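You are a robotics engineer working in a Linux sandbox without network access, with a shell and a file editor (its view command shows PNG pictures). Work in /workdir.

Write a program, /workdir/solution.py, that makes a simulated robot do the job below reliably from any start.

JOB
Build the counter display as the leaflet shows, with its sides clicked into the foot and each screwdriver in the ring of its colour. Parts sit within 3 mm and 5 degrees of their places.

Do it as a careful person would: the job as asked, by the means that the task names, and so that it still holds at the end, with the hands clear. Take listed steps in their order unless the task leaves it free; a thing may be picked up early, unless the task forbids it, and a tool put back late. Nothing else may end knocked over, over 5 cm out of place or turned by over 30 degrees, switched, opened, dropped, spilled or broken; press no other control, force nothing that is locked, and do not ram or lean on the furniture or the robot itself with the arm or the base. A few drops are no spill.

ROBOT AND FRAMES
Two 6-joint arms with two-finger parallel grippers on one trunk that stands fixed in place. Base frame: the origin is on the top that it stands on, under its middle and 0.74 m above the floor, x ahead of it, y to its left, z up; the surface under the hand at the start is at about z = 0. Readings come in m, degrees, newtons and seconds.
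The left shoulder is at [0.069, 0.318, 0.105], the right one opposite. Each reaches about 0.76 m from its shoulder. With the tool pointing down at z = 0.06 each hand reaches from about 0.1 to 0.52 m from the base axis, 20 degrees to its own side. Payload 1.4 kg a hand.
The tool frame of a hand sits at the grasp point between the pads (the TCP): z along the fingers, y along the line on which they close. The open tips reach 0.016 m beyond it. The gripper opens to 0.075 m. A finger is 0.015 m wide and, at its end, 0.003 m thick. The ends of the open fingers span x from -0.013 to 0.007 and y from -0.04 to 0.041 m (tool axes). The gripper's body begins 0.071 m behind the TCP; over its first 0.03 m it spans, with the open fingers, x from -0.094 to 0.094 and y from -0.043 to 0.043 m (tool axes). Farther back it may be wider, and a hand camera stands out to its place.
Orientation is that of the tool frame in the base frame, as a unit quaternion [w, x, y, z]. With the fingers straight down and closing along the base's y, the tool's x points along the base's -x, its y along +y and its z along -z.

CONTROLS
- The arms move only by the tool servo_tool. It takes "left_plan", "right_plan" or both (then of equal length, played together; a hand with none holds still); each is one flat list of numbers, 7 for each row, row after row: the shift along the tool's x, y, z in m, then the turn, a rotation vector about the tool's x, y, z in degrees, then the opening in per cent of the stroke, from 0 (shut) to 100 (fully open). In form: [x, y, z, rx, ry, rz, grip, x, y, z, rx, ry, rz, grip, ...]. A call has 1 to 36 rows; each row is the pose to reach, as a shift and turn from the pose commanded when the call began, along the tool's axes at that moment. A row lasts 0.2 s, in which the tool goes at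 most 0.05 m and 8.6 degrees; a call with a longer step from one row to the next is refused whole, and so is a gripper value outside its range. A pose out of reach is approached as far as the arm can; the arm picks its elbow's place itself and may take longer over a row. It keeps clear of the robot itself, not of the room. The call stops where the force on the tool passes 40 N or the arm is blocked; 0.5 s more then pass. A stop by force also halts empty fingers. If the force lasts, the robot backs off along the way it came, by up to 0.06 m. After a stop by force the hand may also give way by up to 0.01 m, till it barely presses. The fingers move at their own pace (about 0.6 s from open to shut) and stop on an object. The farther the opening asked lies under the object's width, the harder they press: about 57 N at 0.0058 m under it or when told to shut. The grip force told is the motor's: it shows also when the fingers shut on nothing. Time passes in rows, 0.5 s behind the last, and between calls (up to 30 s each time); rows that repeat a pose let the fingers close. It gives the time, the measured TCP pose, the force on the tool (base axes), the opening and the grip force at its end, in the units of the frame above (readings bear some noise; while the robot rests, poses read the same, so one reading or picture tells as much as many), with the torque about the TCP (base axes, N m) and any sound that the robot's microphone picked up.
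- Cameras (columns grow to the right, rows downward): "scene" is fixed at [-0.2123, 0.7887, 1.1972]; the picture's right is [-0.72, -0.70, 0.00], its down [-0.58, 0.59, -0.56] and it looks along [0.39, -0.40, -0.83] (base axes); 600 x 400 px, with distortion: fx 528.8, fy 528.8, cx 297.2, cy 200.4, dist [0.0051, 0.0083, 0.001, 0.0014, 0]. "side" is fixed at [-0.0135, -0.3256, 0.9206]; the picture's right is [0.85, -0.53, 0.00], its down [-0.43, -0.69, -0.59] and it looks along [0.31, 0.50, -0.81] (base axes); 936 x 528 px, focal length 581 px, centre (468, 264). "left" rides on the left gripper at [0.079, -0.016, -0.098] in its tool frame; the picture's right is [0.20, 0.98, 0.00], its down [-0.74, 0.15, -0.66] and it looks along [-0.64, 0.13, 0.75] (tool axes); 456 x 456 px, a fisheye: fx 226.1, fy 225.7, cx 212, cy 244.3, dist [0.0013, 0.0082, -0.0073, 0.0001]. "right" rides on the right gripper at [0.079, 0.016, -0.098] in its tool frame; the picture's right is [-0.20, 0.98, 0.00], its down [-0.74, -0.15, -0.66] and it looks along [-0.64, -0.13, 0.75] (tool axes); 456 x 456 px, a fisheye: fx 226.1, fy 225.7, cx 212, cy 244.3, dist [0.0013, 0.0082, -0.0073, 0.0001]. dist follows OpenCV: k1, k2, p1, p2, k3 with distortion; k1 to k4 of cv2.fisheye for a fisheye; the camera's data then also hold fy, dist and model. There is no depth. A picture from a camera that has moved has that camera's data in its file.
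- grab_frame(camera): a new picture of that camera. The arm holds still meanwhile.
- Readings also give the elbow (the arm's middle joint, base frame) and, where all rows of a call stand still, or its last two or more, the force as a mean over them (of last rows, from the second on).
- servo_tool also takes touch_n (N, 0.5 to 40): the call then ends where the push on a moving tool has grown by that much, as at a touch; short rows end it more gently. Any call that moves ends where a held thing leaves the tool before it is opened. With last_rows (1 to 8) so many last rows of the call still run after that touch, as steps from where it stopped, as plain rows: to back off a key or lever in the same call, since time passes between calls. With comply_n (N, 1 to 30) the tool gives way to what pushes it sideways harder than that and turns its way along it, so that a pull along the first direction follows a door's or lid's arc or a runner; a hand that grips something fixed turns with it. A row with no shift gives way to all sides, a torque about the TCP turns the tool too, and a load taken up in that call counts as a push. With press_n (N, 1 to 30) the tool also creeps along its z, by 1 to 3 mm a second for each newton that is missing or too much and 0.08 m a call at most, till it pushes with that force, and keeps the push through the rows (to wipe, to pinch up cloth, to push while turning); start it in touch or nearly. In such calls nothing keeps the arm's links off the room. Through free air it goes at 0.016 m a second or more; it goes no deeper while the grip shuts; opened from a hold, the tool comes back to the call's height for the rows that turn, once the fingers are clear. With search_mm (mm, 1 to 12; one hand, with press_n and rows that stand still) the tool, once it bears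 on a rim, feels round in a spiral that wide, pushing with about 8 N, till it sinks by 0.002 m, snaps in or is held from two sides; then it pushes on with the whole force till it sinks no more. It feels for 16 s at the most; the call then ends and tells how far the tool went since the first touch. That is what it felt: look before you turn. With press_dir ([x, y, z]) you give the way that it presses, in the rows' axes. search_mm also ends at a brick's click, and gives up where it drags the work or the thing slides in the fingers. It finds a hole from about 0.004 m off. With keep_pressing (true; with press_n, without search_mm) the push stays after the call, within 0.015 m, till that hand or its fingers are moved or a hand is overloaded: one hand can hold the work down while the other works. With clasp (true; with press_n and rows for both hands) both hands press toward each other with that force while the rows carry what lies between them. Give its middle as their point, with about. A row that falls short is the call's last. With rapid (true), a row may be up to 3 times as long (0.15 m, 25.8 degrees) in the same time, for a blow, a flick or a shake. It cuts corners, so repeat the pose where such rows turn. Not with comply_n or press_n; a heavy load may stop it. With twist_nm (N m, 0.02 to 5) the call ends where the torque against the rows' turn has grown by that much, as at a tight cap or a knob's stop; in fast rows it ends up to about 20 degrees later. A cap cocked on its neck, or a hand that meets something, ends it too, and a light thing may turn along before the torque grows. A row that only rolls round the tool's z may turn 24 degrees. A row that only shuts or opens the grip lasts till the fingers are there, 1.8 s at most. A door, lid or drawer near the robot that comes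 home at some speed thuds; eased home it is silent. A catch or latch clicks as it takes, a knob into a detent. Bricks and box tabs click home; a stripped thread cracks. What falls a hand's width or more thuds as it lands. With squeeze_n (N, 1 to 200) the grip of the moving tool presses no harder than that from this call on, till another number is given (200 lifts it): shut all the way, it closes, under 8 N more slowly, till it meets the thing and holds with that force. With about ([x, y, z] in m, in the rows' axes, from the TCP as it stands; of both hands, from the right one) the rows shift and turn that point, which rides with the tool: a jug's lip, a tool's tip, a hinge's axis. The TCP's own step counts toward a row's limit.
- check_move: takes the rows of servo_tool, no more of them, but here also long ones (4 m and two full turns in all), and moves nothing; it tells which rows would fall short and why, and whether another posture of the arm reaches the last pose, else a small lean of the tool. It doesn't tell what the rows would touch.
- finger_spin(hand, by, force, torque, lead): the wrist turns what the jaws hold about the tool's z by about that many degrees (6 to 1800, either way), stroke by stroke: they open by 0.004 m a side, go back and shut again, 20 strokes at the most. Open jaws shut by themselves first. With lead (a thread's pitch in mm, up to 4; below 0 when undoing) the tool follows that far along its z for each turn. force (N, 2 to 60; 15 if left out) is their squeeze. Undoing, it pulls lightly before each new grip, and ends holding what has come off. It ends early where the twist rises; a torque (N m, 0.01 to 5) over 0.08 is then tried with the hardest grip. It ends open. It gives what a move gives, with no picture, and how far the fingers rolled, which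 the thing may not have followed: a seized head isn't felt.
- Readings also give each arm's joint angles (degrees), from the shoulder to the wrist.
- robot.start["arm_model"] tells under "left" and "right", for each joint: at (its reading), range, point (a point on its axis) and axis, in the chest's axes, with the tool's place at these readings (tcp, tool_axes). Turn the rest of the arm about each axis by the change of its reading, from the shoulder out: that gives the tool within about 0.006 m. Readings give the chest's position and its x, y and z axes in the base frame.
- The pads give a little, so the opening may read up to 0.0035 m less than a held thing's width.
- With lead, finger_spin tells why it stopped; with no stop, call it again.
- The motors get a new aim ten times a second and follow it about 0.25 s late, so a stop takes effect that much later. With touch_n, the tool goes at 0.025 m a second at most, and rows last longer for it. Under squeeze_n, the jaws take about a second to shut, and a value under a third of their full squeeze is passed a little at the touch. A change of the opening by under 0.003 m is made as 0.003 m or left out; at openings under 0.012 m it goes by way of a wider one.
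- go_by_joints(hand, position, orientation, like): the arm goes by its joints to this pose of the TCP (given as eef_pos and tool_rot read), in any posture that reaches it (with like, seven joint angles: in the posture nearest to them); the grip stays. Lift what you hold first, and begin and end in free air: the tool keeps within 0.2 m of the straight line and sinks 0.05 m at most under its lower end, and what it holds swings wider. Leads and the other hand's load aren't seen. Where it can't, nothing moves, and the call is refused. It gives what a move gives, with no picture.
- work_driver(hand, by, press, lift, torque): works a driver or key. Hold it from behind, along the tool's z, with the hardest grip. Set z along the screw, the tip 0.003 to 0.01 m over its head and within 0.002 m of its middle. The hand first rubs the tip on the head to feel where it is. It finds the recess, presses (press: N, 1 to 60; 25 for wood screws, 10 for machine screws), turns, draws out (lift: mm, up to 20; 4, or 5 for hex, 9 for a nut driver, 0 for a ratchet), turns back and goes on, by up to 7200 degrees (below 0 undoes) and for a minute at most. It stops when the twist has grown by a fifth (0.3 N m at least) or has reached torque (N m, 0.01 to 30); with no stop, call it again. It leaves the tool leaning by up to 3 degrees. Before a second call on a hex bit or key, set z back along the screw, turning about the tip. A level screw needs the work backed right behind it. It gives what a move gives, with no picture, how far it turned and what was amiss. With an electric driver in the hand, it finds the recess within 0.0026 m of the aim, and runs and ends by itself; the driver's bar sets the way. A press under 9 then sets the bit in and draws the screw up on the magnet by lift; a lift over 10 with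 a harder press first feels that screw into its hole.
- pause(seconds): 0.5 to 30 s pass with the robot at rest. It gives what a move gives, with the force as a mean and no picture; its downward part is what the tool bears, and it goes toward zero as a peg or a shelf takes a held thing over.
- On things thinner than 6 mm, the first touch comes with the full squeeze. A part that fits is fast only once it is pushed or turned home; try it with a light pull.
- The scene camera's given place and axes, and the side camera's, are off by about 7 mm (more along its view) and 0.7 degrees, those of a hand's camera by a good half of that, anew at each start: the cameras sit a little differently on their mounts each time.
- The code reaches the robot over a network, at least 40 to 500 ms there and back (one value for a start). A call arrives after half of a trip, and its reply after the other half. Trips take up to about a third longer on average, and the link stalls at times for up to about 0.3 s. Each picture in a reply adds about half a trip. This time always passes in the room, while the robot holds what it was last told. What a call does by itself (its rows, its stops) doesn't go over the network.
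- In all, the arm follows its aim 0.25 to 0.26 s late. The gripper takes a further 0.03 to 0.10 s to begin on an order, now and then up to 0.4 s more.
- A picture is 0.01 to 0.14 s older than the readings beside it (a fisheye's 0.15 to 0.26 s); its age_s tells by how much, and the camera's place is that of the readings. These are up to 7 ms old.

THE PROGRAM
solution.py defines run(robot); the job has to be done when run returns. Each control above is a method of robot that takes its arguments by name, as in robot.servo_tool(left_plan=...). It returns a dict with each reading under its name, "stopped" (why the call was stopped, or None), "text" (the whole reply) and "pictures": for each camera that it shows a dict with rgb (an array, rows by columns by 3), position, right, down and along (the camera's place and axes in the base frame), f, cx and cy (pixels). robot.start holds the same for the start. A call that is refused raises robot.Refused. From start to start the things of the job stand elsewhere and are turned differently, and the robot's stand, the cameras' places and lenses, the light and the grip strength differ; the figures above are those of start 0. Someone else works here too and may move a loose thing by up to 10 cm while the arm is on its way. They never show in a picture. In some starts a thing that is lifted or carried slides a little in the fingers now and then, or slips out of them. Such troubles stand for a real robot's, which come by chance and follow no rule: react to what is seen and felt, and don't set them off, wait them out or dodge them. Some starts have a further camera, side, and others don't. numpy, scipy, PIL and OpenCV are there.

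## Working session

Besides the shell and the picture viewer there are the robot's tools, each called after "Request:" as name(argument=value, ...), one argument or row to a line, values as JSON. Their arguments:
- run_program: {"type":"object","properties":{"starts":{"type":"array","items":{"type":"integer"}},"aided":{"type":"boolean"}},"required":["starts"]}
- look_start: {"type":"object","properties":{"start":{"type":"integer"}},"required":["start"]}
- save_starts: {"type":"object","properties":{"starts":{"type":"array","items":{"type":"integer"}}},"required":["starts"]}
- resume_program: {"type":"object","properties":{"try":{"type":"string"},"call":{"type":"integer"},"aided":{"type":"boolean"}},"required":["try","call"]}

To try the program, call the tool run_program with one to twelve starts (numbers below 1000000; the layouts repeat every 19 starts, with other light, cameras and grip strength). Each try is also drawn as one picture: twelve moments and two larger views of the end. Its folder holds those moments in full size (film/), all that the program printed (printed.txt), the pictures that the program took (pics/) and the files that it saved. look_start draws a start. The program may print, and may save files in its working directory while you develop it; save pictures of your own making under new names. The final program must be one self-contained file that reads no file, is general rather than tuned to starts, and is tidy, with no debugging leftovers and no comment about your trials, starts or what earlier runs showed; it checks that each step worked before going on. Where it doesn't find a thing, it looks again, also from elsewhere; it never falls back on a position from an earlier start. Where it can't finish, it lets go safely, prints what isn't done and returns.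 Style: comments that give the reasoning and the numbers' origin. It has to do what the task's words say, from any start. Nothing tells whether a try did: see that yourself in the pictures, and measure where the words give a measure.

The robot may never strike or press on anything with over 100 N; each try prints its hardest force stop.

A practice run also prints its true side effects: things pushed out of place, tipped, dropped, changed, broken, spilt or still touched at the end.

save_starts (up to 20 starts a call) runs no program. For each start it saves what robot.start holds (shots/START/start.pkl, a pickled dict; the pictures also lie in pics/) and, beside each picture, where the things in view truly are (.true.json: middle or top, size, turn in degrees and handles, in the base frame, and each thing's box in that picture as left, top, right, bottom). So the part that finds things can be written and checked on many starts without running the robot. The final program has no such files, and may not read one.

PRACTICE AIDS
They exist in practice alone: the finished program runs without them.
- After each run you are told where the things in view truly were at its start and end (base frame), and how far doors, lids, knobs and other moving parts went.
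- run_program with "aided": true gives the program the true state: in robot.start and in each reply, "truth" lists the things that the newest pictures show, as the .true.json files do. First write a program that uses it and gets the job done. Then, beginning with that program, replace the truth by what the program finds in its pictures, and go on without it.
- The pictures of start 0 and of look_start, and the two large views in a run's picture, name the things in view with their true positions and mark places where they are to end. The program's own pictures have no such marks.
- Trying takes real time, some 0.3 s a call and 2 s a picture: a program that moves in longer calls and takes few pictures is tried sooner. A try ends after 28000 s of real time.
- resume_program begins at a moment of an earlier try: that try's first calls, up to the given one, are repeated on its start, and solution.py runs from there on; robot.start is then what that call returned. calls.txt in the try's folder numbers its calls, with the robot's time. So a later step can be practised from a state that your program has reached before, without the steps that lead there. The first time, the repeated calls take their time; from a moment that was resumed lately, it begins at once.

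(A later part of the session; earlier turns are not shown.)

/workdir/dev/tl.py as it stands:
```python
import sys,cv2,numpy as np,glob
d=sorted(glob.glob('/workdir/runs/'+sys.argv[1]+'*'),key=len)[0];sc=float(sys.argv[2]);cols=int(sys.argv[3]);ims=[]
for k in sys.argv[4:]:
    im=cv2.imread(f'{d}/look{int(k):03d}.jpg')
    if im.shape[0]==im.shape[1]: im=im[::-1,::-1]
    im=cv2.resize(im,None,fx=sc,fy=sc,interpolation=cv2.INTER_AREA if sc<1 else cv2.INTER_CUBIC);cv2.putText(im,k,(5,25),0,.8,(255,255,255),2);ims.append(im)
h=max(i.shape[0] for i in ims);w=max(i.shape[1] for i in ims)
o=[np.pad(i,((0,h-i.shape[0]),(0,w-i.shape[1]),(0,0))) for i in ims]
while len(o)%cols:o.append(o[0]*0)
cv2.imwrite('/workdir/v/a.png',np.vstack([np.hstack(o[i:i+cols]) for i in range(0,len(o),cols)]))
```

```bash
cd /workdir; cat src/f_grasps.py
```

```text
# ---------------------------------------------------------------------------------------------
# Ways to hold each part, and the choice among them
# ---------------------------------------------------------------------------------------------

TIP_REACH, TIP_FRONT = 0.016, 0.007   # the fingers' ends in the tool's z and x
LENS = (0.079, 0, -0.098)             # the hand's camera in the tool's axes
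GOOD = 0.35   # a rating (see Space.rate) that leaves room for the errors of a real grip
BUILD_X, BUILD_HEADING = 0.33, -4   # the foot's x and heading at which the arms reach all of the display best


class Holds:
    """Tool poses in a thing's axes, each with a cost. `width` is the thing's between the pads,
    `opening` the fingers' on the way in, `lift` how far up it is free, `back` how far the hand
    draws back till the fingers are clear of it."""

    def __init__(self, poses, costs, width, opening, lift, back):
        self.poses, self.costs = poses, costs
        self.width, self.opening, self.lift, self.back = width, opening, lift, back


def tilted(degrees):
    """Fingers down, then tilted toward +x; the camera is on the side of -x."""
    return turn(1, -degrees) @ DOWN


def tip_depth(tilt):
    """How far the fingers' ends lie under the TCP."""
    return TIP_REACH * np.cos(np.radians(tilt)) + TIP_FRONT * np.abs(np.sin(np.radians(tilt)))


def foot_holds():
    """By the 15 mm wall between a slot and the end. 11 mm deep, the finger in the slot is 6 mm thick."""
    end, way, tilt = grid([-1, 1], [0, 180], [-30, -15, 0, 15, 30])
    poses = shift(0, end * 0.1225, 0.015 + tip_depth(tilt)) @ turn(2, way) @ tilted(tilt)
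    return Holds(poses, np.abs(tilt) / 100, 0.015, 0.021, 0.0, 0.03)


def side_holds():
    """By the upper step, right over the tab, so that the push for the click goes straight."""
    x, z, tilt = grid([-0.005, 0.003, 0.012, 0.02], [0.08, 0.088, 0.096], np.arange(10, 56, 5))
    costs = np.abs(tilt - 30) / 60 + np.abs(x) * 10 + (z > 0.09) * 0.15
    return Holds(shift(x, 0, z) @ tilted(tilt), costs, 0.009, 0.032, 0.03, 0.04)


def rail_holds(lower):
    """Across its width, with the tips just over the table. The lower rail ends 10 mm before the upper
    one, where a finger is 12 to 18 mm thick: it is taken less deep, with the fingers' thick backs raised."""
    y, way, tilt = grid(np.arange(-0.075, 0.076, 0.015), [-90, 90], [-5, 5, 15, 25] if lower else np.arange(-30, 41, 10))
    # Gripped a little toward the camera's far end, both slots are in the picture.
    costs = np.abs(y + 0.015 * np.sign(way)) * 8 + np.abs(tilt) / (40 if lower else 100)
    poses = shift(0, y, (0.006 if lower else 0.003) + tip_depth(tilt)) @ turn(2, way) @ tilted(tilt)
    return Holds(poses, costs, 0.04, 0.058, 0.025, 0.025)


def sign_holds():
    """By its upper edge or its ends. Off the middle, its weight twists it in the pads."""
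    y, z, way, tilt = grid(np.arange(-0.11, 0.111, 0.02), [0.058, 0.078, 0.098], [-90, 90], np.arange(-30, 101, 10))
    # The fingers reach at most 45 mm in over an edge, and don't lie along one.
    along = np.sign(way) * np.sin(np.radians(tilt))
    depth = np.minimum((0.11 - z) / np.maximum(np.cos(np.radians(tilt)), 1e-3), (0.13 + y * np.sign(along)) / (np.abs(along) + 1e-3))
    keep = (depth < 0.045) & ((z < 0.09) | (np.abs(tilt) < 75))
    return Holds((shift(0, y, z) @ turn(2, way) @ tilted(tilt))[keep], np.abs(y[keep]) * 3, 0.005, 0.032, 0.042, 0.06)


def driver_holds(shape):
    """By the handle's thick part, across the corners that stand out as it lies. Beside something
    tall the hand also leans sideways. The steepest tilts are for the very end of an arm's reach."""
    along, way, tilt, lean = grid([0.031] if shape.butt < 0.08 else [0.055, 0.071], [0, 180],
                                  [-46, -33, -20, -10, 0, 10, 20, 27, 33, 46], [0, -13, 13, -26, 26])
    height = 0.002 + tip_depth(tilt) * np.cos(np.radians(lean)) + 0.024 * np.abs(np.sin(np.radians(lean)))
    lying = (shift(-along, 0, 0.0125) @ turn(0, lean) @ turn(1, -tilt)
             @ up((height - 0.0125) / np.cos(np.radians(tilt))) @ turn(2, way) @ DOWN)
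    poses = inverse(shape.stances[0][0]) @ lying
    # The fingers should point toward the tip, so that the hand slopes down when the driver is
    # upright, and the handle should not hide the shaft from the hand's camera.
    eyes = carry(poses, LENS)
    covered = np.clip(0.0125 * eyes[:, 2] / (eyes[:, 0] - 0.0125) / shape.shaft, 0, 1)
    costs = (np.abs(tilt - 23) / 100 + np.abs(along - 0.55 * shape.butt) * 5 + np.abs(lean) / 25 + 0.5 * covered ** 2
             + (np.abs(tilt) > 40) + (np.abs(lean) > 20))
    return Holds(poses, costs, 0.027, 0.044, 0.03, 0.035)


def holds_for(thing):
    if thing.name in DRIVERS:
        return driver_holds(thing.shape)
    if thing.name in RINGS:
        return rail_holds(thing.name == "two-hole rail")
    return sign_holds() if thing.name == "sign" else side_holds()


def up(height):
    return shift(z=height)


def worth(*ratings):
    """Ratings of the stages of one plan as one number: mostly the worst counts."""
    least = np.minimum.reduce(np.broadcast_arrays(*ratings))
    return np.where(least > 0, least + sum(ratings) / (2 * len(ratings)), -np.inf)


def footprint(thing, levels):
    """Points round a thing that lies on each of these level poses, just clear of what it lies on."""
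    outline = np.unique(carry(thing.shape.stances[0][0], thing.shape.skin(0.02))[:, :2].round(4), axis=0)
    return carry(levels, np.c_[outline, np.full(len(outline), 0.013)])


def floor_room(world, points, ignore):
    """The room round each set of points in a stack, the arms left aside."""
    return Space(world, world.arms["left"], 0, ignore=ignore, others=False).distance(points, np.zeros(points.shape[1]))


def free_spots(world, thing):
    """Level poses on the table where the thing could lie, the nearest first."""
    rng, count = world.rng, 1500
    level = thing.place() @ inverse(thing.shape.stances[0][0])
    here = [*level[:2, 3], heading(level[:3, 0])]
    low, high = [0.095, world.breadth[0], -np.inf], [0.48, world.breadth[1], np.inf]
    rows = np.vstack([np.clip(here + rng.normal(size=(count, 3)) * [0.05, 0.05, 20], low, high),
                      rng.uniform([*low[:2], here[2] - 180], [*high[:2], here[2] + 180], (count, 3))])
    rows = rows[np.argsort(np.linalg.norm((rows - here) * [1, 1, 0.002], axis=1))]
    levels = shift(rows[:, 0], rows[:, 1]) @ turn(2, rows[:, 2])
    return levels[floor_room(world, footprint(thing, levels), [thing]) > 0.012]


def turning_way(world):
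    """A way for the foot to slide till it faces the robot: to a pivot, round it, and on to where the
    arms can build. Gives its poses, and for each loose part in that way the poses where it could lie."""
    foot, rng, count = world.things["foot"], world.rng, 3000
    loose = [thing for thing in world.known() if thing.name in (*RINGS, *DRIVERS)]
    here = np.tile([*foot.place()[:2, 3], heading(foot.place()[:3, 0])], (count, 1))
    pivot = here + rng.normal(size=(count, 3)) * [0.04, 0.04, 0]
    end = np.minimum(pivot, 0.38) * [0, 1, 0] + [BUILD_X, 0, BUILD_HEADING] + rng.normal(size=(count, 3)) * [0.012, 0.02, 2]
    corners = [here, pivot, np.c_[pivot[:, :2], end[:, 2]], end]
    rows = np.concatenate([np.linspace(a, b, steps + 1, axis=1)[:, 1:] for a, b, steps in
                           zip(corners, corners[1:], (3, int(abs(here[0, 2]) / 10) + 1, 3))], 1)
    ways = shift(rows[..., 0], rows[..., 1]) @ turn(2, rows[..., 2])
    points = footprint(foot, ways).reshape(count, -1, 3)
    room = floor_room(world, points, [foot, *loose])
    gaps = np.array([thing.distance(points).min(1) for thing in loose])
    blocking = gaps < 0.004
    length = sum(np.linalg.norm((b - a)[:, :2], axis=1) for a, b in zip(corners, corners[1:]))
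    # A part that has to be laid aside counts as much as 25 mm of room.
    scores = (np.minimum(room, np.where(blocking, FAR, gaps).min(0)) + room - 0.025 * blocking.sum(0)
              - 0.05 * length - 0.2 * np.abs(end[:, 0] - BUILD_X) - (room < 0.004))
    spots = {thing: free_spots(world, thing) for thing in loose}
    for _ in range(40):
        best, asides = scores.argmax(), {}
        if room[best] < 0.004:
            break
        way = np.concatenate([[foot.place()], ways[best]])
        for thing, blocks in zip(loose, blocking):
            if blocks[best]:
                swept = carry(way[0] @ inverse(way), footprint(thing, spots[thing]).reshape(-1, 3))
                clear = foot.distance(swept).min(0).reshape(len(spots[thing]), -1).min(1, initial=FAR) > 0.015
                asides[thing] = spots[thing][clear][:30] @ thing.shape.stances[0][0]
                scores[blocks] -= 0.003 * (not clear.any())
        if all(map(len, asides.values())):
            return way, asides
        scores[best] = -1
    raise Trouble("there is no room to turn the foot")


class Planner:
    """Rates the ways to bring one thing to one of its goals (true poses), coming down from `rise`
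    over it. Where no hold serves from end to end, a panel changes hands, and a rail or a driver is
    laid down on the way and taken anew."""

    def __init__(self, world, thing, goals, rise, ignore=()):
        self.world, self.thing, self.holds = world, thing, holds_for(thing)
        self.goals, self.rise, self.ignore = goals, rise, [thing, *ignore]
        self.arms = list(world.arms.values())
        self.fits = self.clear_of_itself()
        # By arm and hold: how it would do at the best of the goals.
        self.wanted = np.array([np.minimum(self.places(arm, self.holds.poses).max(1), self.fits) for arm in self.arms])

    def space(self, arm, width, **options):
        return Space(self.world, arm, width, others=False, **{"ignore": [self.thing], **options})

    def places(self, arm, holds):
        """Ratings by hold and goal."""
        tools = (self.goals @ holds[:, None]).reshape(-1, 4, 4)
        space = self.space(arm, self.holds.width + 0.008, ignore=self.ignore)
        return space.rate(up(self.rise) @ tools, tools, up(self.rise / 2) @ tools,
                          tools @ shift(z=-self.holds.back)).reshape(len(holds), -1)

    def picks(self, arm, places, holds):
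        """Ratings for taking the thing up or laying it down, by hold and place."""
        tools = (places @ holds[:, None]).reshape(-1, 4, 4)
        return self.space(arm, self.holds.opening).rate(
            tools, tools @ shift(z=-self.holds.back), up(self.holds.lift) @ tools, need=0.001).reshape(len(holds), -1)

    def clear_of_itself(self):
        """Ratings of the room between the hand's body and the thing, by hold."""
        spheres = self.space(self.arms[0], self.holds.opening).spheres[-1]
        spheres, boxes = spheres[spheres[:, 2] < -0.07], self.thing.shape.boxes
        points = carry(self.holds.poses, spheres[:, :3])[:, :, None] - boxes[:, 0]
        return np.minimum(((box_distance(points, boxes[:, 1]).min(2) - spheres[:, 3]).min(1) - 0.002) / 0.008, 1)

    def pick(self):
        """The arm and hold to take the thing with. Holds like those tried before come last."""
        holds, costs = self.holds, np.tile(self.holds.costs, (len(self.arms), 1))
        for arm, hold in self.thing.tried:
            far, turned = gap(hold, holds.poses)
            costs[self.arms.index(arm)] += 0.08 + 0.25 * np.exp(-(far / 0.03) ** 2 - (turned / 15) ** 2)
        picks = np.array([np.minimum(self.picks(arm, self.thing.place(), holds.poses)[:, 0], self.fits) for arm in self.arms])
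        scores = worth(picks, self.wanted) - costs
        if self.thing.tried or np.minimum(picks, self.wanted).flat[scores.argmax()] < GOOD:
            onward = self.relayed() if self.thing.name in IN_REST else self.set_aside(picks)
            scores = np.maximum(scores, worth(picks, onward) - costs - 0.6)
        if not np.isfinite(scores.max()):
            raise Trouble(f"no hand can take the {self.thing.name} where it is")
        arm, hold = np.unravel_index(scores.argmax(), scores.shape)
        return self.arms[arm], holds.poses[hold]

    def set_aside(self, picks):
        """Ratings by arm and hold for laying the thing on a better spot."""
        spots, ratings = self.spots()
        onward = np.zeros(picks.shape)
        for k, arm in enumerate(self.arms):
            best = np.argsort(self.holds.costs - worth(picks[k]))[:20]
            onward[k, best] = np.minimum(self.picks(arm, spots, self.holds.poses[best]), ratings).max(1, initial=0)
        return onward

    def spots(self):
        """Free places on the table and on the rest, each rated by how well the thing could go on from there."""
        world, thing, holds, rng = self.world, self.thing, self.holds, self.world.rng
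        on_rest = (world.things["rest"].place() @ shift(rng.uniform(-0.06, 0.06, 60), rng.uniform(-0.03, 0.06, 60), REST_TOP * MM)
                   @ turn(2, rng.choice([0, 180], 60) + rng.uniform(-20, 20, 60)))
        on_table = free_spots(world, thing)
        spots = np.concatenate([on_table[::len(on_table) // 250 + 1],
                                on_rest[floor_room(world, footprint(thing, on_rest), [thing]) > 0.012]]) @ thing.shape.stances[0][0]
        ratings = np.zeros(len(spots))
        for arm, wanted in zip(self.arms, self.wanted):
            best = np.argsort(holds.costs - worth(wanted))[:12]
            picks = np.minimum(self.picks(arm, spots, holds.poses[best]), wanted[best, None])
            ratings = np.maximum(ratings, (picks / (1 + 0.7 * holds.costs[best, None])).max(0))
        order = np.argsort(-ratings)[:100]
        return spots[order], ratings[order]

    def spot(self):
        """Where the hand that holds the thing should lay it down."""
        spots, ratings = self.spots()
        # If the thing has slid deeper between the fingers, it drops the last millimetres.
        scores = worth(self.picks(self.thing.parent, up(0.005) @ spots, inverse(self.thing.pose)[None])[0],
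                       np.maximum(ratings, 0.01))
        if not len(spots) or not np.isfinite(scores.max()):
            raise Trouble(f"no place to lay the {self.thing.name} down")
        return spots[scores.argmax()]

    def relayed(self):
        """Ratings by arm and hold for bringing the thing to a goal through one or two changes of hand."""
        holds = self.holds
        apart = np.minimum(hands_apart(holds.poses, holds.poses), self.fits) * (1 - 0.5 * holds.costs)
        once = np.minimum(apart, self.wanted[::-1, None]).max(2)
        return np.maximum(once, 0.6 * np.minimum(apart, once[::-1, None]).max(2))

    def meeting(self, giver, taker):
        """The posture in which one hand should hold the thing out, and the other's hold."""
        world, holds, k = self.world, self.holds, self.arms.index(taker)
        given = inverse(self.thing.pose)
        onward = np.maximum(self.wanted[k], 0.6 * self.relayed()[k])
        scores = worth(onward, self.fits, hands_apart(given[None], holds.poses)[0]) - holds.costs
        centre = np.array([0.32, 0, 0.28])
        postures = postures_toward(giver, centre, 40000)
        poses = giver.tool(postures) @ self.thing.pose
        middles = carry(poses, self.thing.shape.boxes[:, 0].mean(0))
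        keep = np.flatnonzero((np.abs(middles - centre) < [0.12, 0.18, 0.12]).all(1))[:1500]
        stages = [poses[keep] @ given @ shift(z=-back) for back in (0, holds.back)]
        keep = keep[self.space(giver, holds.opening, load=(self.thing, self.thing.pose)).rate(*stages, need=0.02) > 0.8]
        for hold in holds.poses[np.argsort(-scores)[:min(30, np.isfinite(scores).sum())]]:
            stages = [poses[keep] @ hold @ shift(z=-back) for back in (0, holds.back + 0.02)]
            rated = self.space(taker, holds.opening).rate(*stages, need=0.02)
            for j in np.argsort(-rated)[:min(6, (rated > 0.8).sum())]:
                space = Space(world, taker, holds.opening, other_joints=postures[keep[j]], ignore=[self.thing])
                if space.rate(*(stage[[j]] for stage in stages), need=0.008)[0] > 0.5:
                    return postures[keep[j]], hold
        raise Trouble(f"no way to hand the {self.thing.name} over")


def hands_apart(first, second):
    """Ratings of the room between two hands on one panel, for each pair of holds."""
    x, z, radii = np.array([(-2, 4, 15), (-15, -22, 24), (-30, -48, 36), (-72, -72, 28), (-15, -80, 26),
                            (-44, -120, 33), (-44, -166, 38), (30, -126, 15), (79, -105, 30)]).T * MM
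    centres = np.c_[x, 0 * x, z]
    points = carry(second, centres).astype(np.float32)
    gaps = [(np.linalg.norm(points[:, :, None] - own, axis=-1) - radii - radii[:, None]).min((1, 2))
            for own in carry(first, centres).astype(np.float32)]
    # The wrists can't turn far enough for hands that point right at each other.
    facing = np.degrees(np.arccos(np.clip(first[:, :3, 2] @ second[:, :3, 2].T, -1, 1)))
    return np.minimum(np.minimum((np.array(gaps) - 0.015) / 0.025, (135 - facing) / 25), 1)


def postures_toward(arm, point, count):
    """Random postures, clear of the joints' limits, that reach roughly toward a point."""
    joints = arm.world.rng.uniform([-55, -40, 30, -40, -60, -100], [55, 70, 140, 80, 60, 100], (count, 6))
    joints[:, 0] += heading(point - arm.base[:3, 3])
    return joints[arm.room(joints) > 6]


def plan_view(world, arm, points, facing, others=(None,)):
    """A posture from which the hand's camera shows the points from near by, as nearly against the
    direction `facing` as it can, and clear of these postures of the other arm. Gives a score, too."""
    spaces = [Space(world, arm, arm.width, other_joints=joints, berth=0.01) for joints in others]
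    room = join(*(other.boxes() for other in world.arms.values() if other is not arm), world.boxes())
    joints, views = postures_toward(arm, points.mean(0), 20000), [(0, arm.read_joints)]
    for scatter in (8, 4, 0):
        eyes = arm.tool(joints) @ arm.camera.pose
        local = carry(inverse(eyes), points)
        distance = np.linalg.norm(local, axis=-1)
        square = np.clip(unit(eyes[:, :3, 3] - points.mean(0)) @ facing, 0, 0.9)
        scores = square ** 2 / np.maximum(distance.mean(1), 0.2) * ((local[..., 2] / distance).min(1) > 0.68)
        best = np.argsort(-scores * (arm.room(joints) > 6))[:800]
        for space in spaces:
            best = best[space.clearance(joints[best]) > FAR - MM]
        views += [(scores[k] * (1 - hidden(eyes[k, :3, 3], points, join(room, arm.boxes(joints[k]))).mean()) ** 4, joints[k])
                  for k in best[:120]]
        views.sort(key=lambda view: -view[0])
        joints = np.repeat([view[1] for view in views[:10]], 200, 0)
        joints = joints + scatter * world.rng.normal(size=joints.shape)
    return views[0]
```

```bash
cd /workdir; grep -n "three\|PRESS\|confirm\|install" runs/041_start66/log.txt | grep -v "^  look" | cut -c1-150 | head -60; echo; grep -n "INSTALL" runs/041_start66/log.txt
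```

```text
5:     found three 1.65 [452. -39.   0.]
7:  look 2 side c6 t14 [ 2.5 -5.6  1.2 -0.2  0.  -0.1] foot:0.89/45 rest:0.96/73 leaflet:0.78/64 sign:0.63/68 first:0.94/98 second:0.89/90 three:0.92/
8:  look 3 left c8 t21 [-0.  0.  0. -0.  0. -0.] foot:0.00/9 leaflet:0.14/34 three:0.05/71
12:  look 4 left c10 t25 [-5.4  1.9  1.5 -0.2  4.  -1.7] foot:0.35/16 three:0.21/70 leaflet:0.99/37 yellow:0.99/63 blue:0.97/54 red:0.97/62
14:     found three 1.22 [446. -39.  -0.]
16:  look 5 left c13 t33 [ 8.  -1.2  6.1  0.2  0.3  0.3] green:0.12/46 foot:0.89/137 rest:0.82/38 leaflet:0.69/37 sign:0.89/42 first:0.80/84 second:0.
18:     found three 1.65 [455. -40.  -0.]
20:  look 6 left c15 t40 [ 1.3 -2.9 -0.6  0.1  0.1 -0.6] foot:0.58/21 rest:0.97/9 leaflet:0.49/36 three:0.89/100 yellow:0.87/43 blue:1.00/55 red:0.98/
23:  look 9 right c22 t57 [ 2.2  3.8 -3.1 -3.6 -0.2  1.6] foot:0.86/148 rest:0.93/79 leaflet:0.82/49 sign:0.71/87 first:0.96/96 second:0.85/142 three:
24:  look 10 right c24 t60 [ 0.  -0.5  0.6 -0.3 -0.3 -0.5] leaflet:0.38/65 foot:0.99/99 rest:0.93/50 sign:0.71/49 first:0.84/150 second:0.74/137 three
25:  look 11 right c27 t68 [-0.9  0.5 -3.9  0.5 -0.1  0.3] foot:0.93/78 leaflet:0.88/16 three:0.94/41 two:0.88/104 yellow:0.68/43 blue:0.71/37 red:0.7
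28:  look 14 left c36 t93 [ 2.3  1.1 -1.  -0.6 -0.1 -0.4] foot:0.95/88 rest:0.98/12 leaflet:0.93/44 three:0.91/111 yellow:0.76/34 blue:0.90/41 red:0.8
30:  look 15 left c38 t100 [-2.2  0.1  0.5 -0.1  0.1 -0. ] foot:1.00/147 rest:0.97/32 leaflet:0.55/68 sign:0.82/34 first:0.89/50 second:0.87/30 three:
31:  look 16 left c40 t106 [ 0.1 -1.5  0.7 -0.4  0.1  0.1] foot:0.93/126 rest:0.92/54 leaflet:1.00/17 sign:0.79/46 first:0.80/92 second:0.76/81 three:
33:  look 17 right c44 t120 [-0.  -1.3 -0.2 -0.4 -0.1  0.3] leaflet:0.23/34 foot:0.87/59 rest:0.83/38 sign:0.93/44 first:0.91/133 second:0.93/142 thre
35:  look 18 right c46 t125 [-0.2 -0.  -1.4 -0.4  0.   0.1] leaflet:0.37/39 foot:0.90/148 rest:0.97/50 sign:0.94/49 first:0.98/108 second:0.80/141 thr
36:  look 19 right c48 t130 [-1.1  0.4 -0.9 -0.3  0.1 -0.1] leaflet:0.21/31 foot:0.85/175 rest:0.93/36 sign:0.77/15 first:0.78/69 second:0.97/11 three
37:  look 20 right c53 t149 [-0.1 -3.  -0.5 -0.3  0.1 -0.4] three:0.28/44 foot:0.75/188 rest:0.93/27 leaflet:0.63/34 first:0.85/57 two:0.95/238 yellow
40:  look 21 right c53 t149 [0.2 0.  0.1 0.  0.  0. ] three:0.27/44 foot:0.75/189 rest:0.93/27 leaflet:0.63/35 first:0.85/57 two:0.95/238 yellow:0.58/
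47:   three [454. -37.  -0.] 1 [3.  3.2 0.1 0.  0.  0.3]
61:  look 22 right c56 t158 [ 1.3 -1.6  0.6 -0.1  0.  -0.2] foot:0.87/160 rest:0.93/87 leaflet:0.82/45 sign:0.64/108 first:0.94/125 second:0.80/137 th
63:  look 23 right c56 t158 [ 0.2  0.  -0.   0.   0.  -0. ] foot:0.86/160 rest:0.94/87 leaflet:0.83/45 sign:0.66/108 first:0.95/125 second:0.80/137 th
64:  look 24 right c58 t162 [ 0.1 -0.3  0.5 -0.   0.   0.1] foot:0.82/157 rest:0.88/72 leaflet:0.86/37 sign:0.59/53 first:0.92/147 second:0.84/153 thr
65:  look 25 right c60 t166 [ 0.3 -0.1 -0.1  0.   0.1 -0. ] foot:0.82/152 rest:0.92/38 leaflet:0.89/42 sign:0.56/34 first:0.83/128 second:0.77/158 thr
67:  look 26 right c66 t174 [-0.1  0.3  0.1  0.1  0.  -0. ] foot:0.87/151 rest:1.00/39 leaflet:0.92/38 sign:0.56/49 first:0.93/91 second:0.79/186 thre
70:  look 27 right c71 t191 [ 1.1 -1.1 -0.5 -0.3  0.1 -0.1] foot:0.82/169 rest:0.91/23 leaflet:0.49/39 first:0.92/93 three:0.88/153 yellow:0.76/55 blu
71:  look 28 left c72 t191 [-1.2 -0.6 -1.3 -0.1  0.1 -0.2] foot:0.93/106 rest:0.92/10 leaflet:0.46/59 sign:0.92/14 first:0.97/129 three:0.83/125 two:0
74:  look 29 right c74 t194 [ 0.3 -0.8 -1.4 -0.   0.2 -0.1] foot:0.83/168 rest:0.94/23 leaflet:0.71/38 first:0.92/92 three:0.90/152 yellow:0.78/51 blu
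75:  look 30 left c75 t194 [-0.   0.1 -0.1  0.1  0.   0. ] foot:0.74/105 rest:0.93/11 leaflet:0.57/59 sign:0.95/16 first:0.97/124 second:0.95/6 three:
79:  look 31 right c78 t199 [ 0.6  0.2 -0.2  0.  -0.  -0.1] foot:0.73/164 rest:0.97/22 leaflet:0.58/37 first:0.92/75 three:0.88/154 yellow:0.95/52 blu
80:  look 32 left c79 t199 [ 0.   0.   0.2  0.  -0.  -0. ] foot:0.70/81 rest:0.93/10 leaflet:0.62/59 sign:0.97/17 first:0.94/114 second:0.93/9 three:0
90:  look 33 left c87 t216 [-0.   0.1  0.   0.  -0.  -0. ] foot:0.60/79 rest:0.90/12 leaflet:0.68/59 sign:0.95/19 first:0.97/129 second:0.87/23 three:
91:     confirm [-0.  -0.6  0.3] rot [-0.9 -0.3 -0.4]
96:  look 34 right c93 t235 [ 0.7 -0.7  0.7 -0.1 -0.  -0. ] foot:0.84/111 rest:0.91/100 leaflet:0.74/44 sign:0.85/100 first:0.87/12 second:0.83/126 th
97:  look 35 right c95 t238 [-0.6 -0.   0.4 -0.   0.   0.1] foot:0.87/114 rest:0.94/82 leaflet:0.80/40 sign:0.80/106 second:0.79/147 three:0.88/135 ye
99:  look 36 right c95 t238 [ 0.1  0.1  0.1  0.  -0.  -0. ] foot:0.86/114 rest:0.96/82 leaflet:0.81/40 sign:0.80/106 second:0.81/147 three:0.88/135 ye
100:  look 37 right c97 t242 [-0.3 -0.5  0.4 -0.1 -0.1  0.2] foot:0.82/115 rest:1.00/37 leaflet:0.88/39 sign:0.75/43 second:0.73/125 three:0.84/140 ye
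102:  look 38 right c104 t251 [ 0.1 -0.4  0.2 -0.1  0.  -0.1] foot:0.87/113 rest:0.96/40 leaflet:0.89/44 sign:0.86/69 second:0.95/92 three:0.89/141 ye
105:  look 39 right c109 t268 [ 0.6  1.3  0.8  0.3 -0.1  0. ] leaflet:0.43/43 foot:0.68/137 rest:0.94/64 sign:0.80/32 first:0.88/62 second:0.93/92 thr
106:  look 40 left c110 t268 [ 0.5 -0.4  1.4 -0.3  0.   0. ] first:0.43/7 foot:0.99/94 rest:0.97/56 leaflet:0.62/30 sign:0.97/26 second:0.96/143 three
109:  look 41 right c112 t271 [-0.1  0.2  0.3  0.   0.  -0.1] foot:0.66/134 rest:0.97/65 leaflet:0.54/43 sign:0.90/32 first:0.88/60 second:0.93/91 thr
110:  look 42 left c113 t271 [-0.3  0.   0.1 -0.   0.  -0.1] first:0.33/9 foot:0.76/83 rest:0.93/40 leaflet:0.63/29 sign:0.98/26 second:0.95/149 three
114:  look 43 right c116 t276 [ 1.1  0.  -0.5  0.1  0.   0.1] leaflet:0.43/42 foot:0.67/142 rest:0.95/66 sign:0.97/33 first:0.89/55 second:0.95/73 thr
115:  look 44 left c117 t276 [ 0.1 -0.   0.1 -0.  -0.  -0. ] first:0.43/7 foot:0.68/63 rest:0.92/37 leaflet:0.62/29 sign:0.98/26 second:0.92/134 three
125:  look 45 left c125 t294 [-0.1  0.   0.   0.  -0.  -0.1] first:0.43/7 foot:0.64/54 rest:0.98/34 leaflet:0.63/29 sign:0.96/31 second:0.98/159 three
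126:     confirm [-0.3 -0.5  0.8] rot [-0.2 -0.1 -0. ]
129:INSTALL three-hole rail t 293.7 call 125
130: PICK three-hole rail left at [ 0. 15. 20.] z [ 0.   -0.5  -0.87] x [-0.    0.87 -0.5 ]
131:  look 46 left c129 t306 [-1.2  1.   1.7 -0.3 -0.1  0.2] foot:0.64/92 rest:0.93/26 leaflet:0.69/36 sign:1.00/17 first:1.00/23 second:0.94/37 three
132:  look 47 left c132 t311 [ 1.1 -0.5 -1.  -0.2  0.2 -0.1] foot:0.65/74 rest:0.90/22 leaflet:0.66/30 sign:1.00/10 second:0.93/32 three:0.97/235
133:  look 48 left c134 t313 [ 0.   0.3 -0.1  0.  -0.  -0.1] foot:0.68/50 rest:0.91/15 leaflet:0.51/26 sign:1.00/7 second:0.94/33 three:0.99/210
135:  look 49 left c139 t320 [-0.3  0.7  0.2  0.1 -0.1  0.2] leaflet:0.41/25 foot:0.64/84 rest:0.85/13 sign:1.00/9 second:0.92/38 three:0.99/200
137:checkpoint three_above call 142 time 333.9
138:  look 50 left c143 t334 [-0.5 -0.7  1.  -0.  -0.2  0.1] foot:0.82/32 rest:0.95/21 leaflet:0.54/35 sign:0.77/17 first:0.66/76 second:0.84/70 three
139:  look 51 right c144 t334 [ 0.3 -0.7 -0.3 -0.   0.1 -0.3] leaflet:0.35/47 foot:0.62/162 rest:0.91/38 sign:1.00/18 first:0.91/157 second:0.79/162 t
142:  look 52 left c146 t338 [-0.1  0.2 -0.1  0.1  0.  -0. ] foot:0.82/34 rest:0.96/23 leaflet:0.49/33 sign:0.56/29 first:0.75/89 second:0.85/73 three
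143:  look 53 right c147 t338 [-0.2 -0.1 -0.3 -0.   0.1 -0. ] leaflet:0.34/46 foot:0.65/163 rest:0.89/38 sign:1.00/18 first:0.87/160 second:0.77/163 t
148:  look 54 left c156 t351 [ 1.  -0.4 -0.1 -0.2  0.1 -0.1] foot:0.79/35 rest:0.94/22 leaflet:0.55/34 sign:0.56/29 first:0.73/90 second:0.84/73 three
149:  look 55 right c157 t351 [-0.2  0.  -0.   0.   0.  -0. ] leaflet:0.38/46 foot:0.63/163 rest:0.93/38 sign:1.00/18 first:0.88/159 second:0.79/164 t
153:  look 56 left c160 t356 [ 0.2  0.1  0.   0.1  0.  -0. ] foot:0.80/35 rest:0.94/24 leaflet:0.61/33 sign:0.79/30 first:0.72/88 second:0.80/71 three

59:INSTALL first side t 148.8 call 53
94:INSTALL second side t 216.2 call 87
129:INSTALL three-hole rail t 293.7 call 125
164:INSTALL three-hole rail t 369.0 call 168
170:INSTALL three-hole rail t 373.0 call 171
176:INSTALL three-hole rail t 377.0 call 174
181:INSTALL two-hole rail t 377.0 call 175
210:INSTALL sign t 443.4 call 210
260:INSTALL yellow driver t 572.1 call 276
313:INSTALL blue driver t 742.6 call 350
361:INSTALL red driver t 845.8 call 401
373:INSTALL red driver t 891.4 call 420
427:INSTALL orange driver t 1007.1 call 477
474:INSTALL green driver t 1150.7 call 540
```

```bash
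cd /workdir; sed -n 136,182p runs/041_start66/log.txt | cut -c1-220; python3 dev/tl.py 041_start66 0.7 3 57 58 59 60 62 64
```

```text
     in hand w 0.0396 [ 0.2  0.  -1.2  0.1 -0.   0.1]
checkpoint three_above call 142 time 333.9
  look 50 left c143 t334 [-0.5 -0.7  1.  -0.  -0.2  0.1] foot:0.82/32 rest:0.95/21 leaflet:0.54/35 sign:0.77/17 first:0.66/76 second:0.84/70 three:0.98/200 two:0.98/71
  look 51 right c144 t334 [ 0.3 -0.7 -0.3 -0.   0.1 -0.3] leaflet:0.35/47 foot:0.62/162 rest:0.91/38 sign:1.00/18 first:0.91/157 second:0.79/162 three:0.95/106 yellow:0.60/8 blue:0.59/36 red:0.67/25
     in hand w 0.0396 [-0.9  0.1 -0.9  0.  -0.2 -0. ]
     seen [ 0.1 -0.1 35.5 -1.8 -0.2 34.5] rot [-0.3 -0.3  0.5]
  look 52 left c146 t338 [-0.1  0.2 -0.1  0.1  0.  -0. ] foot:0.82/34 rest:0.96/23 leaflet:0.49/33 sign:0.56/29 first:0.75/89 second:0.85/73 three:0.99/200 two:0.99/73
  look 53 right c147 t338 [-0.2 -0.1 -0.3 -0.   0.1 -0. ] leaflet:0.34/46 foot:0.65/163 rest:0.89/38 sign:1.00/18 first:0.87/160 second:0.77/163 three:0.88/105 yellow:0.62/8 blue:0.51/36 red:0.63/25
     in hand w 0.0396 [-0.8  0.2 -0.7  1.1  0.  -0.5]
     seen [-0.7  0.6 21.7  0.2  0.6 22.8] rot [ 0.3  1.  -0.2]
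     bear (0,) [ 1.6 -0.9 16.7 -1.  -0.9 14. ] rot [-0.7 -0.2  0.7] F [ 2.  -1.2  2.5]
     bear () [ 1.  -0.8 25.8  0.2 -0.8 24.3] rot [-0.4 -0.2  0.2] F [-0.9  1.2 -1.5]
  look 54 left c156 t351 [ 1.  -0.4 -0.1 -0.2  0.1 -0.1] foot:0.79/35 rest:0.94/22 leaflet:0.55/34 sign:0.56/29 first:0.73/90 second:0.84/73 three:0.99/200 two:1.00/70
  look 55 right c157 t351 [-0.2  0.  -0.   0.   0.  -0. ] leaflet:0.38/46 foot:0.63/163 rest:0.93/38 sign:1.00/18 first:0.88/159 second:0.79/164 three:0.93/105 yellow:0.65/8 blue:0.57/36 red:0.64/25
     in hand w 0.0396 [-0.7  0.  -0.8  0.9 -0.1 -0.5]
     seen [ 0.8  1.  20.3  0.5  1.  19.7] rot [-0.2 -0.3  0.1]
     bear (0,) [-0.3  0.4 11.  -0.3  0.4 11. ] rot [ 0.  -0.1  0. ] F [ 1.6 -0.7 -0.3]
  look 56 left c160 t356 [ 0.2  0.1  0.   0.1  0.  -0. ] foot:0.80/35 rest:0.94/24 leaflet:0.61/33 sign:0.79/30 first:0.72/88 second:0.80/71 three:0.98/200 two:0.99/72
  look 57 right c161 t356 [-0.1  0.  -0.1 -0.   0.  -0. ] leaflet:0.36/45 foot:0.67/163 rest:0.95/38 sign:1.00/18 first:0.87/151 second:0.79/158 three:0.90/105 yellow:0.62/8 blue:0.55/36 red:0.66/25
     in hand w 0.0396 [-0.8  0.  -1.1  0.6 -0.1 -0.2]
     seen [-0.3  0.5 11.   0.2  0.5 11.4] rot [ 0.1 -0.4 -0.1]
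     bear (1.2,) [ 0.  -0.3  0.6 -0.  -0.3  1.9] rot [ 0.4 -0.3  0. ] F [ 1.8 -1.   2.6]
checkpoint three_in call 162 time 359.9
  look 58 right c165 t363 [-0.1  0.  -0.1 -0.   0.  -0. ] leaflet:0.33/44 foot:0.65/164 rest:0.96/38 sign:1.00/18 first:0.89/150 second:0.80/157 three:0.77/114 yellow:0.66/8 blue:0.56/36 red:0.61/25
     refit three-hole rail
  look 59 right c165 t363 [-0.1  0.  -0.1 -0.   0.  -0. ] leaflet:0.32/45 foot:0.65/164 rest:0.97/38 sign:1.00/18 first:0.84/159 second:0.79/159 three:0.88/110 yellow:0.63/8 blue:0.58/36 red:0.61/25
     confirm [-13.3   2.8   0.5   9.6   1.6  -3.7] rot [-0.6  9.1 -6. ]
install: the three-hole rail sits 13.3 mm off its place
INSTALL three-hole rail t 369.0 call 168
  look 60 right c169 t369 [-0.1  0.  -0.1 -0.   0.  -0. ] leaflet:0.37/47 foot:0.63/164 rest:0.96/38 sign:1.00/18 first:0.89/149 second:0.81/157 three:0.78/115 yellow:0.53/8 blue:0.60/36 red:0.65/25
     refit three-hole rail
  look 61 right c169 t369 [-0.1  0.  -0.1 -0.   0.  -0. ] leaflet:0.36/47 foot:0.63/164 rest:0.96/38 sign:1.00/18 first:0.87/153 second:0.79/159 three:0.96/115 yellow:0.53/8 blue:0.60/36 red:0.65/25
     confirm [-11.6   2.7   0.2   1.7   2.3  -2.5] rot [-0.4  9.1 -3.5]
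install: the three-hole rail sits 11.6 mm off its place
INSTALL three-hole rail t 373.0 call 171
  look 62 right c172 t373 [-0.1  0.  -0.1  0.   0.  -0. ] leaflet:0.36/47 foot:0.64/164 rest:0.97/38 sign:1.00/19 first:0.90/149 second:0.79/157 three:0.78/115 yellow:0.56/8 blue:0.58/36 red:0.72/25
     refit three-hole rail
  look 63 right c172 t373 [-0.1  0.  -0.1  0.   0.  -0. ] leaflet:0.36/47 foot:0.64/164 rest:0.97/38 sign:1.00/19 first:0.88/153 second:0.74/168 three:0.96/102 yellow:0.60/8 blue:0.58/36 red:0.69/25
     confirm [ 9.5 -4.5 -3.8  6.5 -4.5 -3.3] rot [0.1 8.3 0.8]
install: the three-hole rail sits 9.5 mm off its place
INSTALL three-hole rail t 377.0 call 174
  look 64 right c175 t377 [-0.   0.  -0.1  0.   0.  -0. ] leaflet:0.32/47 foot:0.63/164 rest:0.95/38 sign:1.00/19 first:0.90/149 second:0.79/157 three:0.79/115 yellow:0.53/8 blue:0.61/36 red:0.68/25
     confirm [-0.  -0.3  1.2  0.  -0.3  0.9] rot [-0.1  0.2 -0. ]
 DONE three-hole rail [-0. -0. -0. -0. -0. -0.] rot [0. 0. 0.]
checkpoint three call 175 time 377.0
INSTALL two-hole rail t 377.0 call 175
 PICK two-hole rail right at [  0. -15.  23.] z [ 0.    0.09 -1.  ] x [-0.   -1.   -0.09]
```

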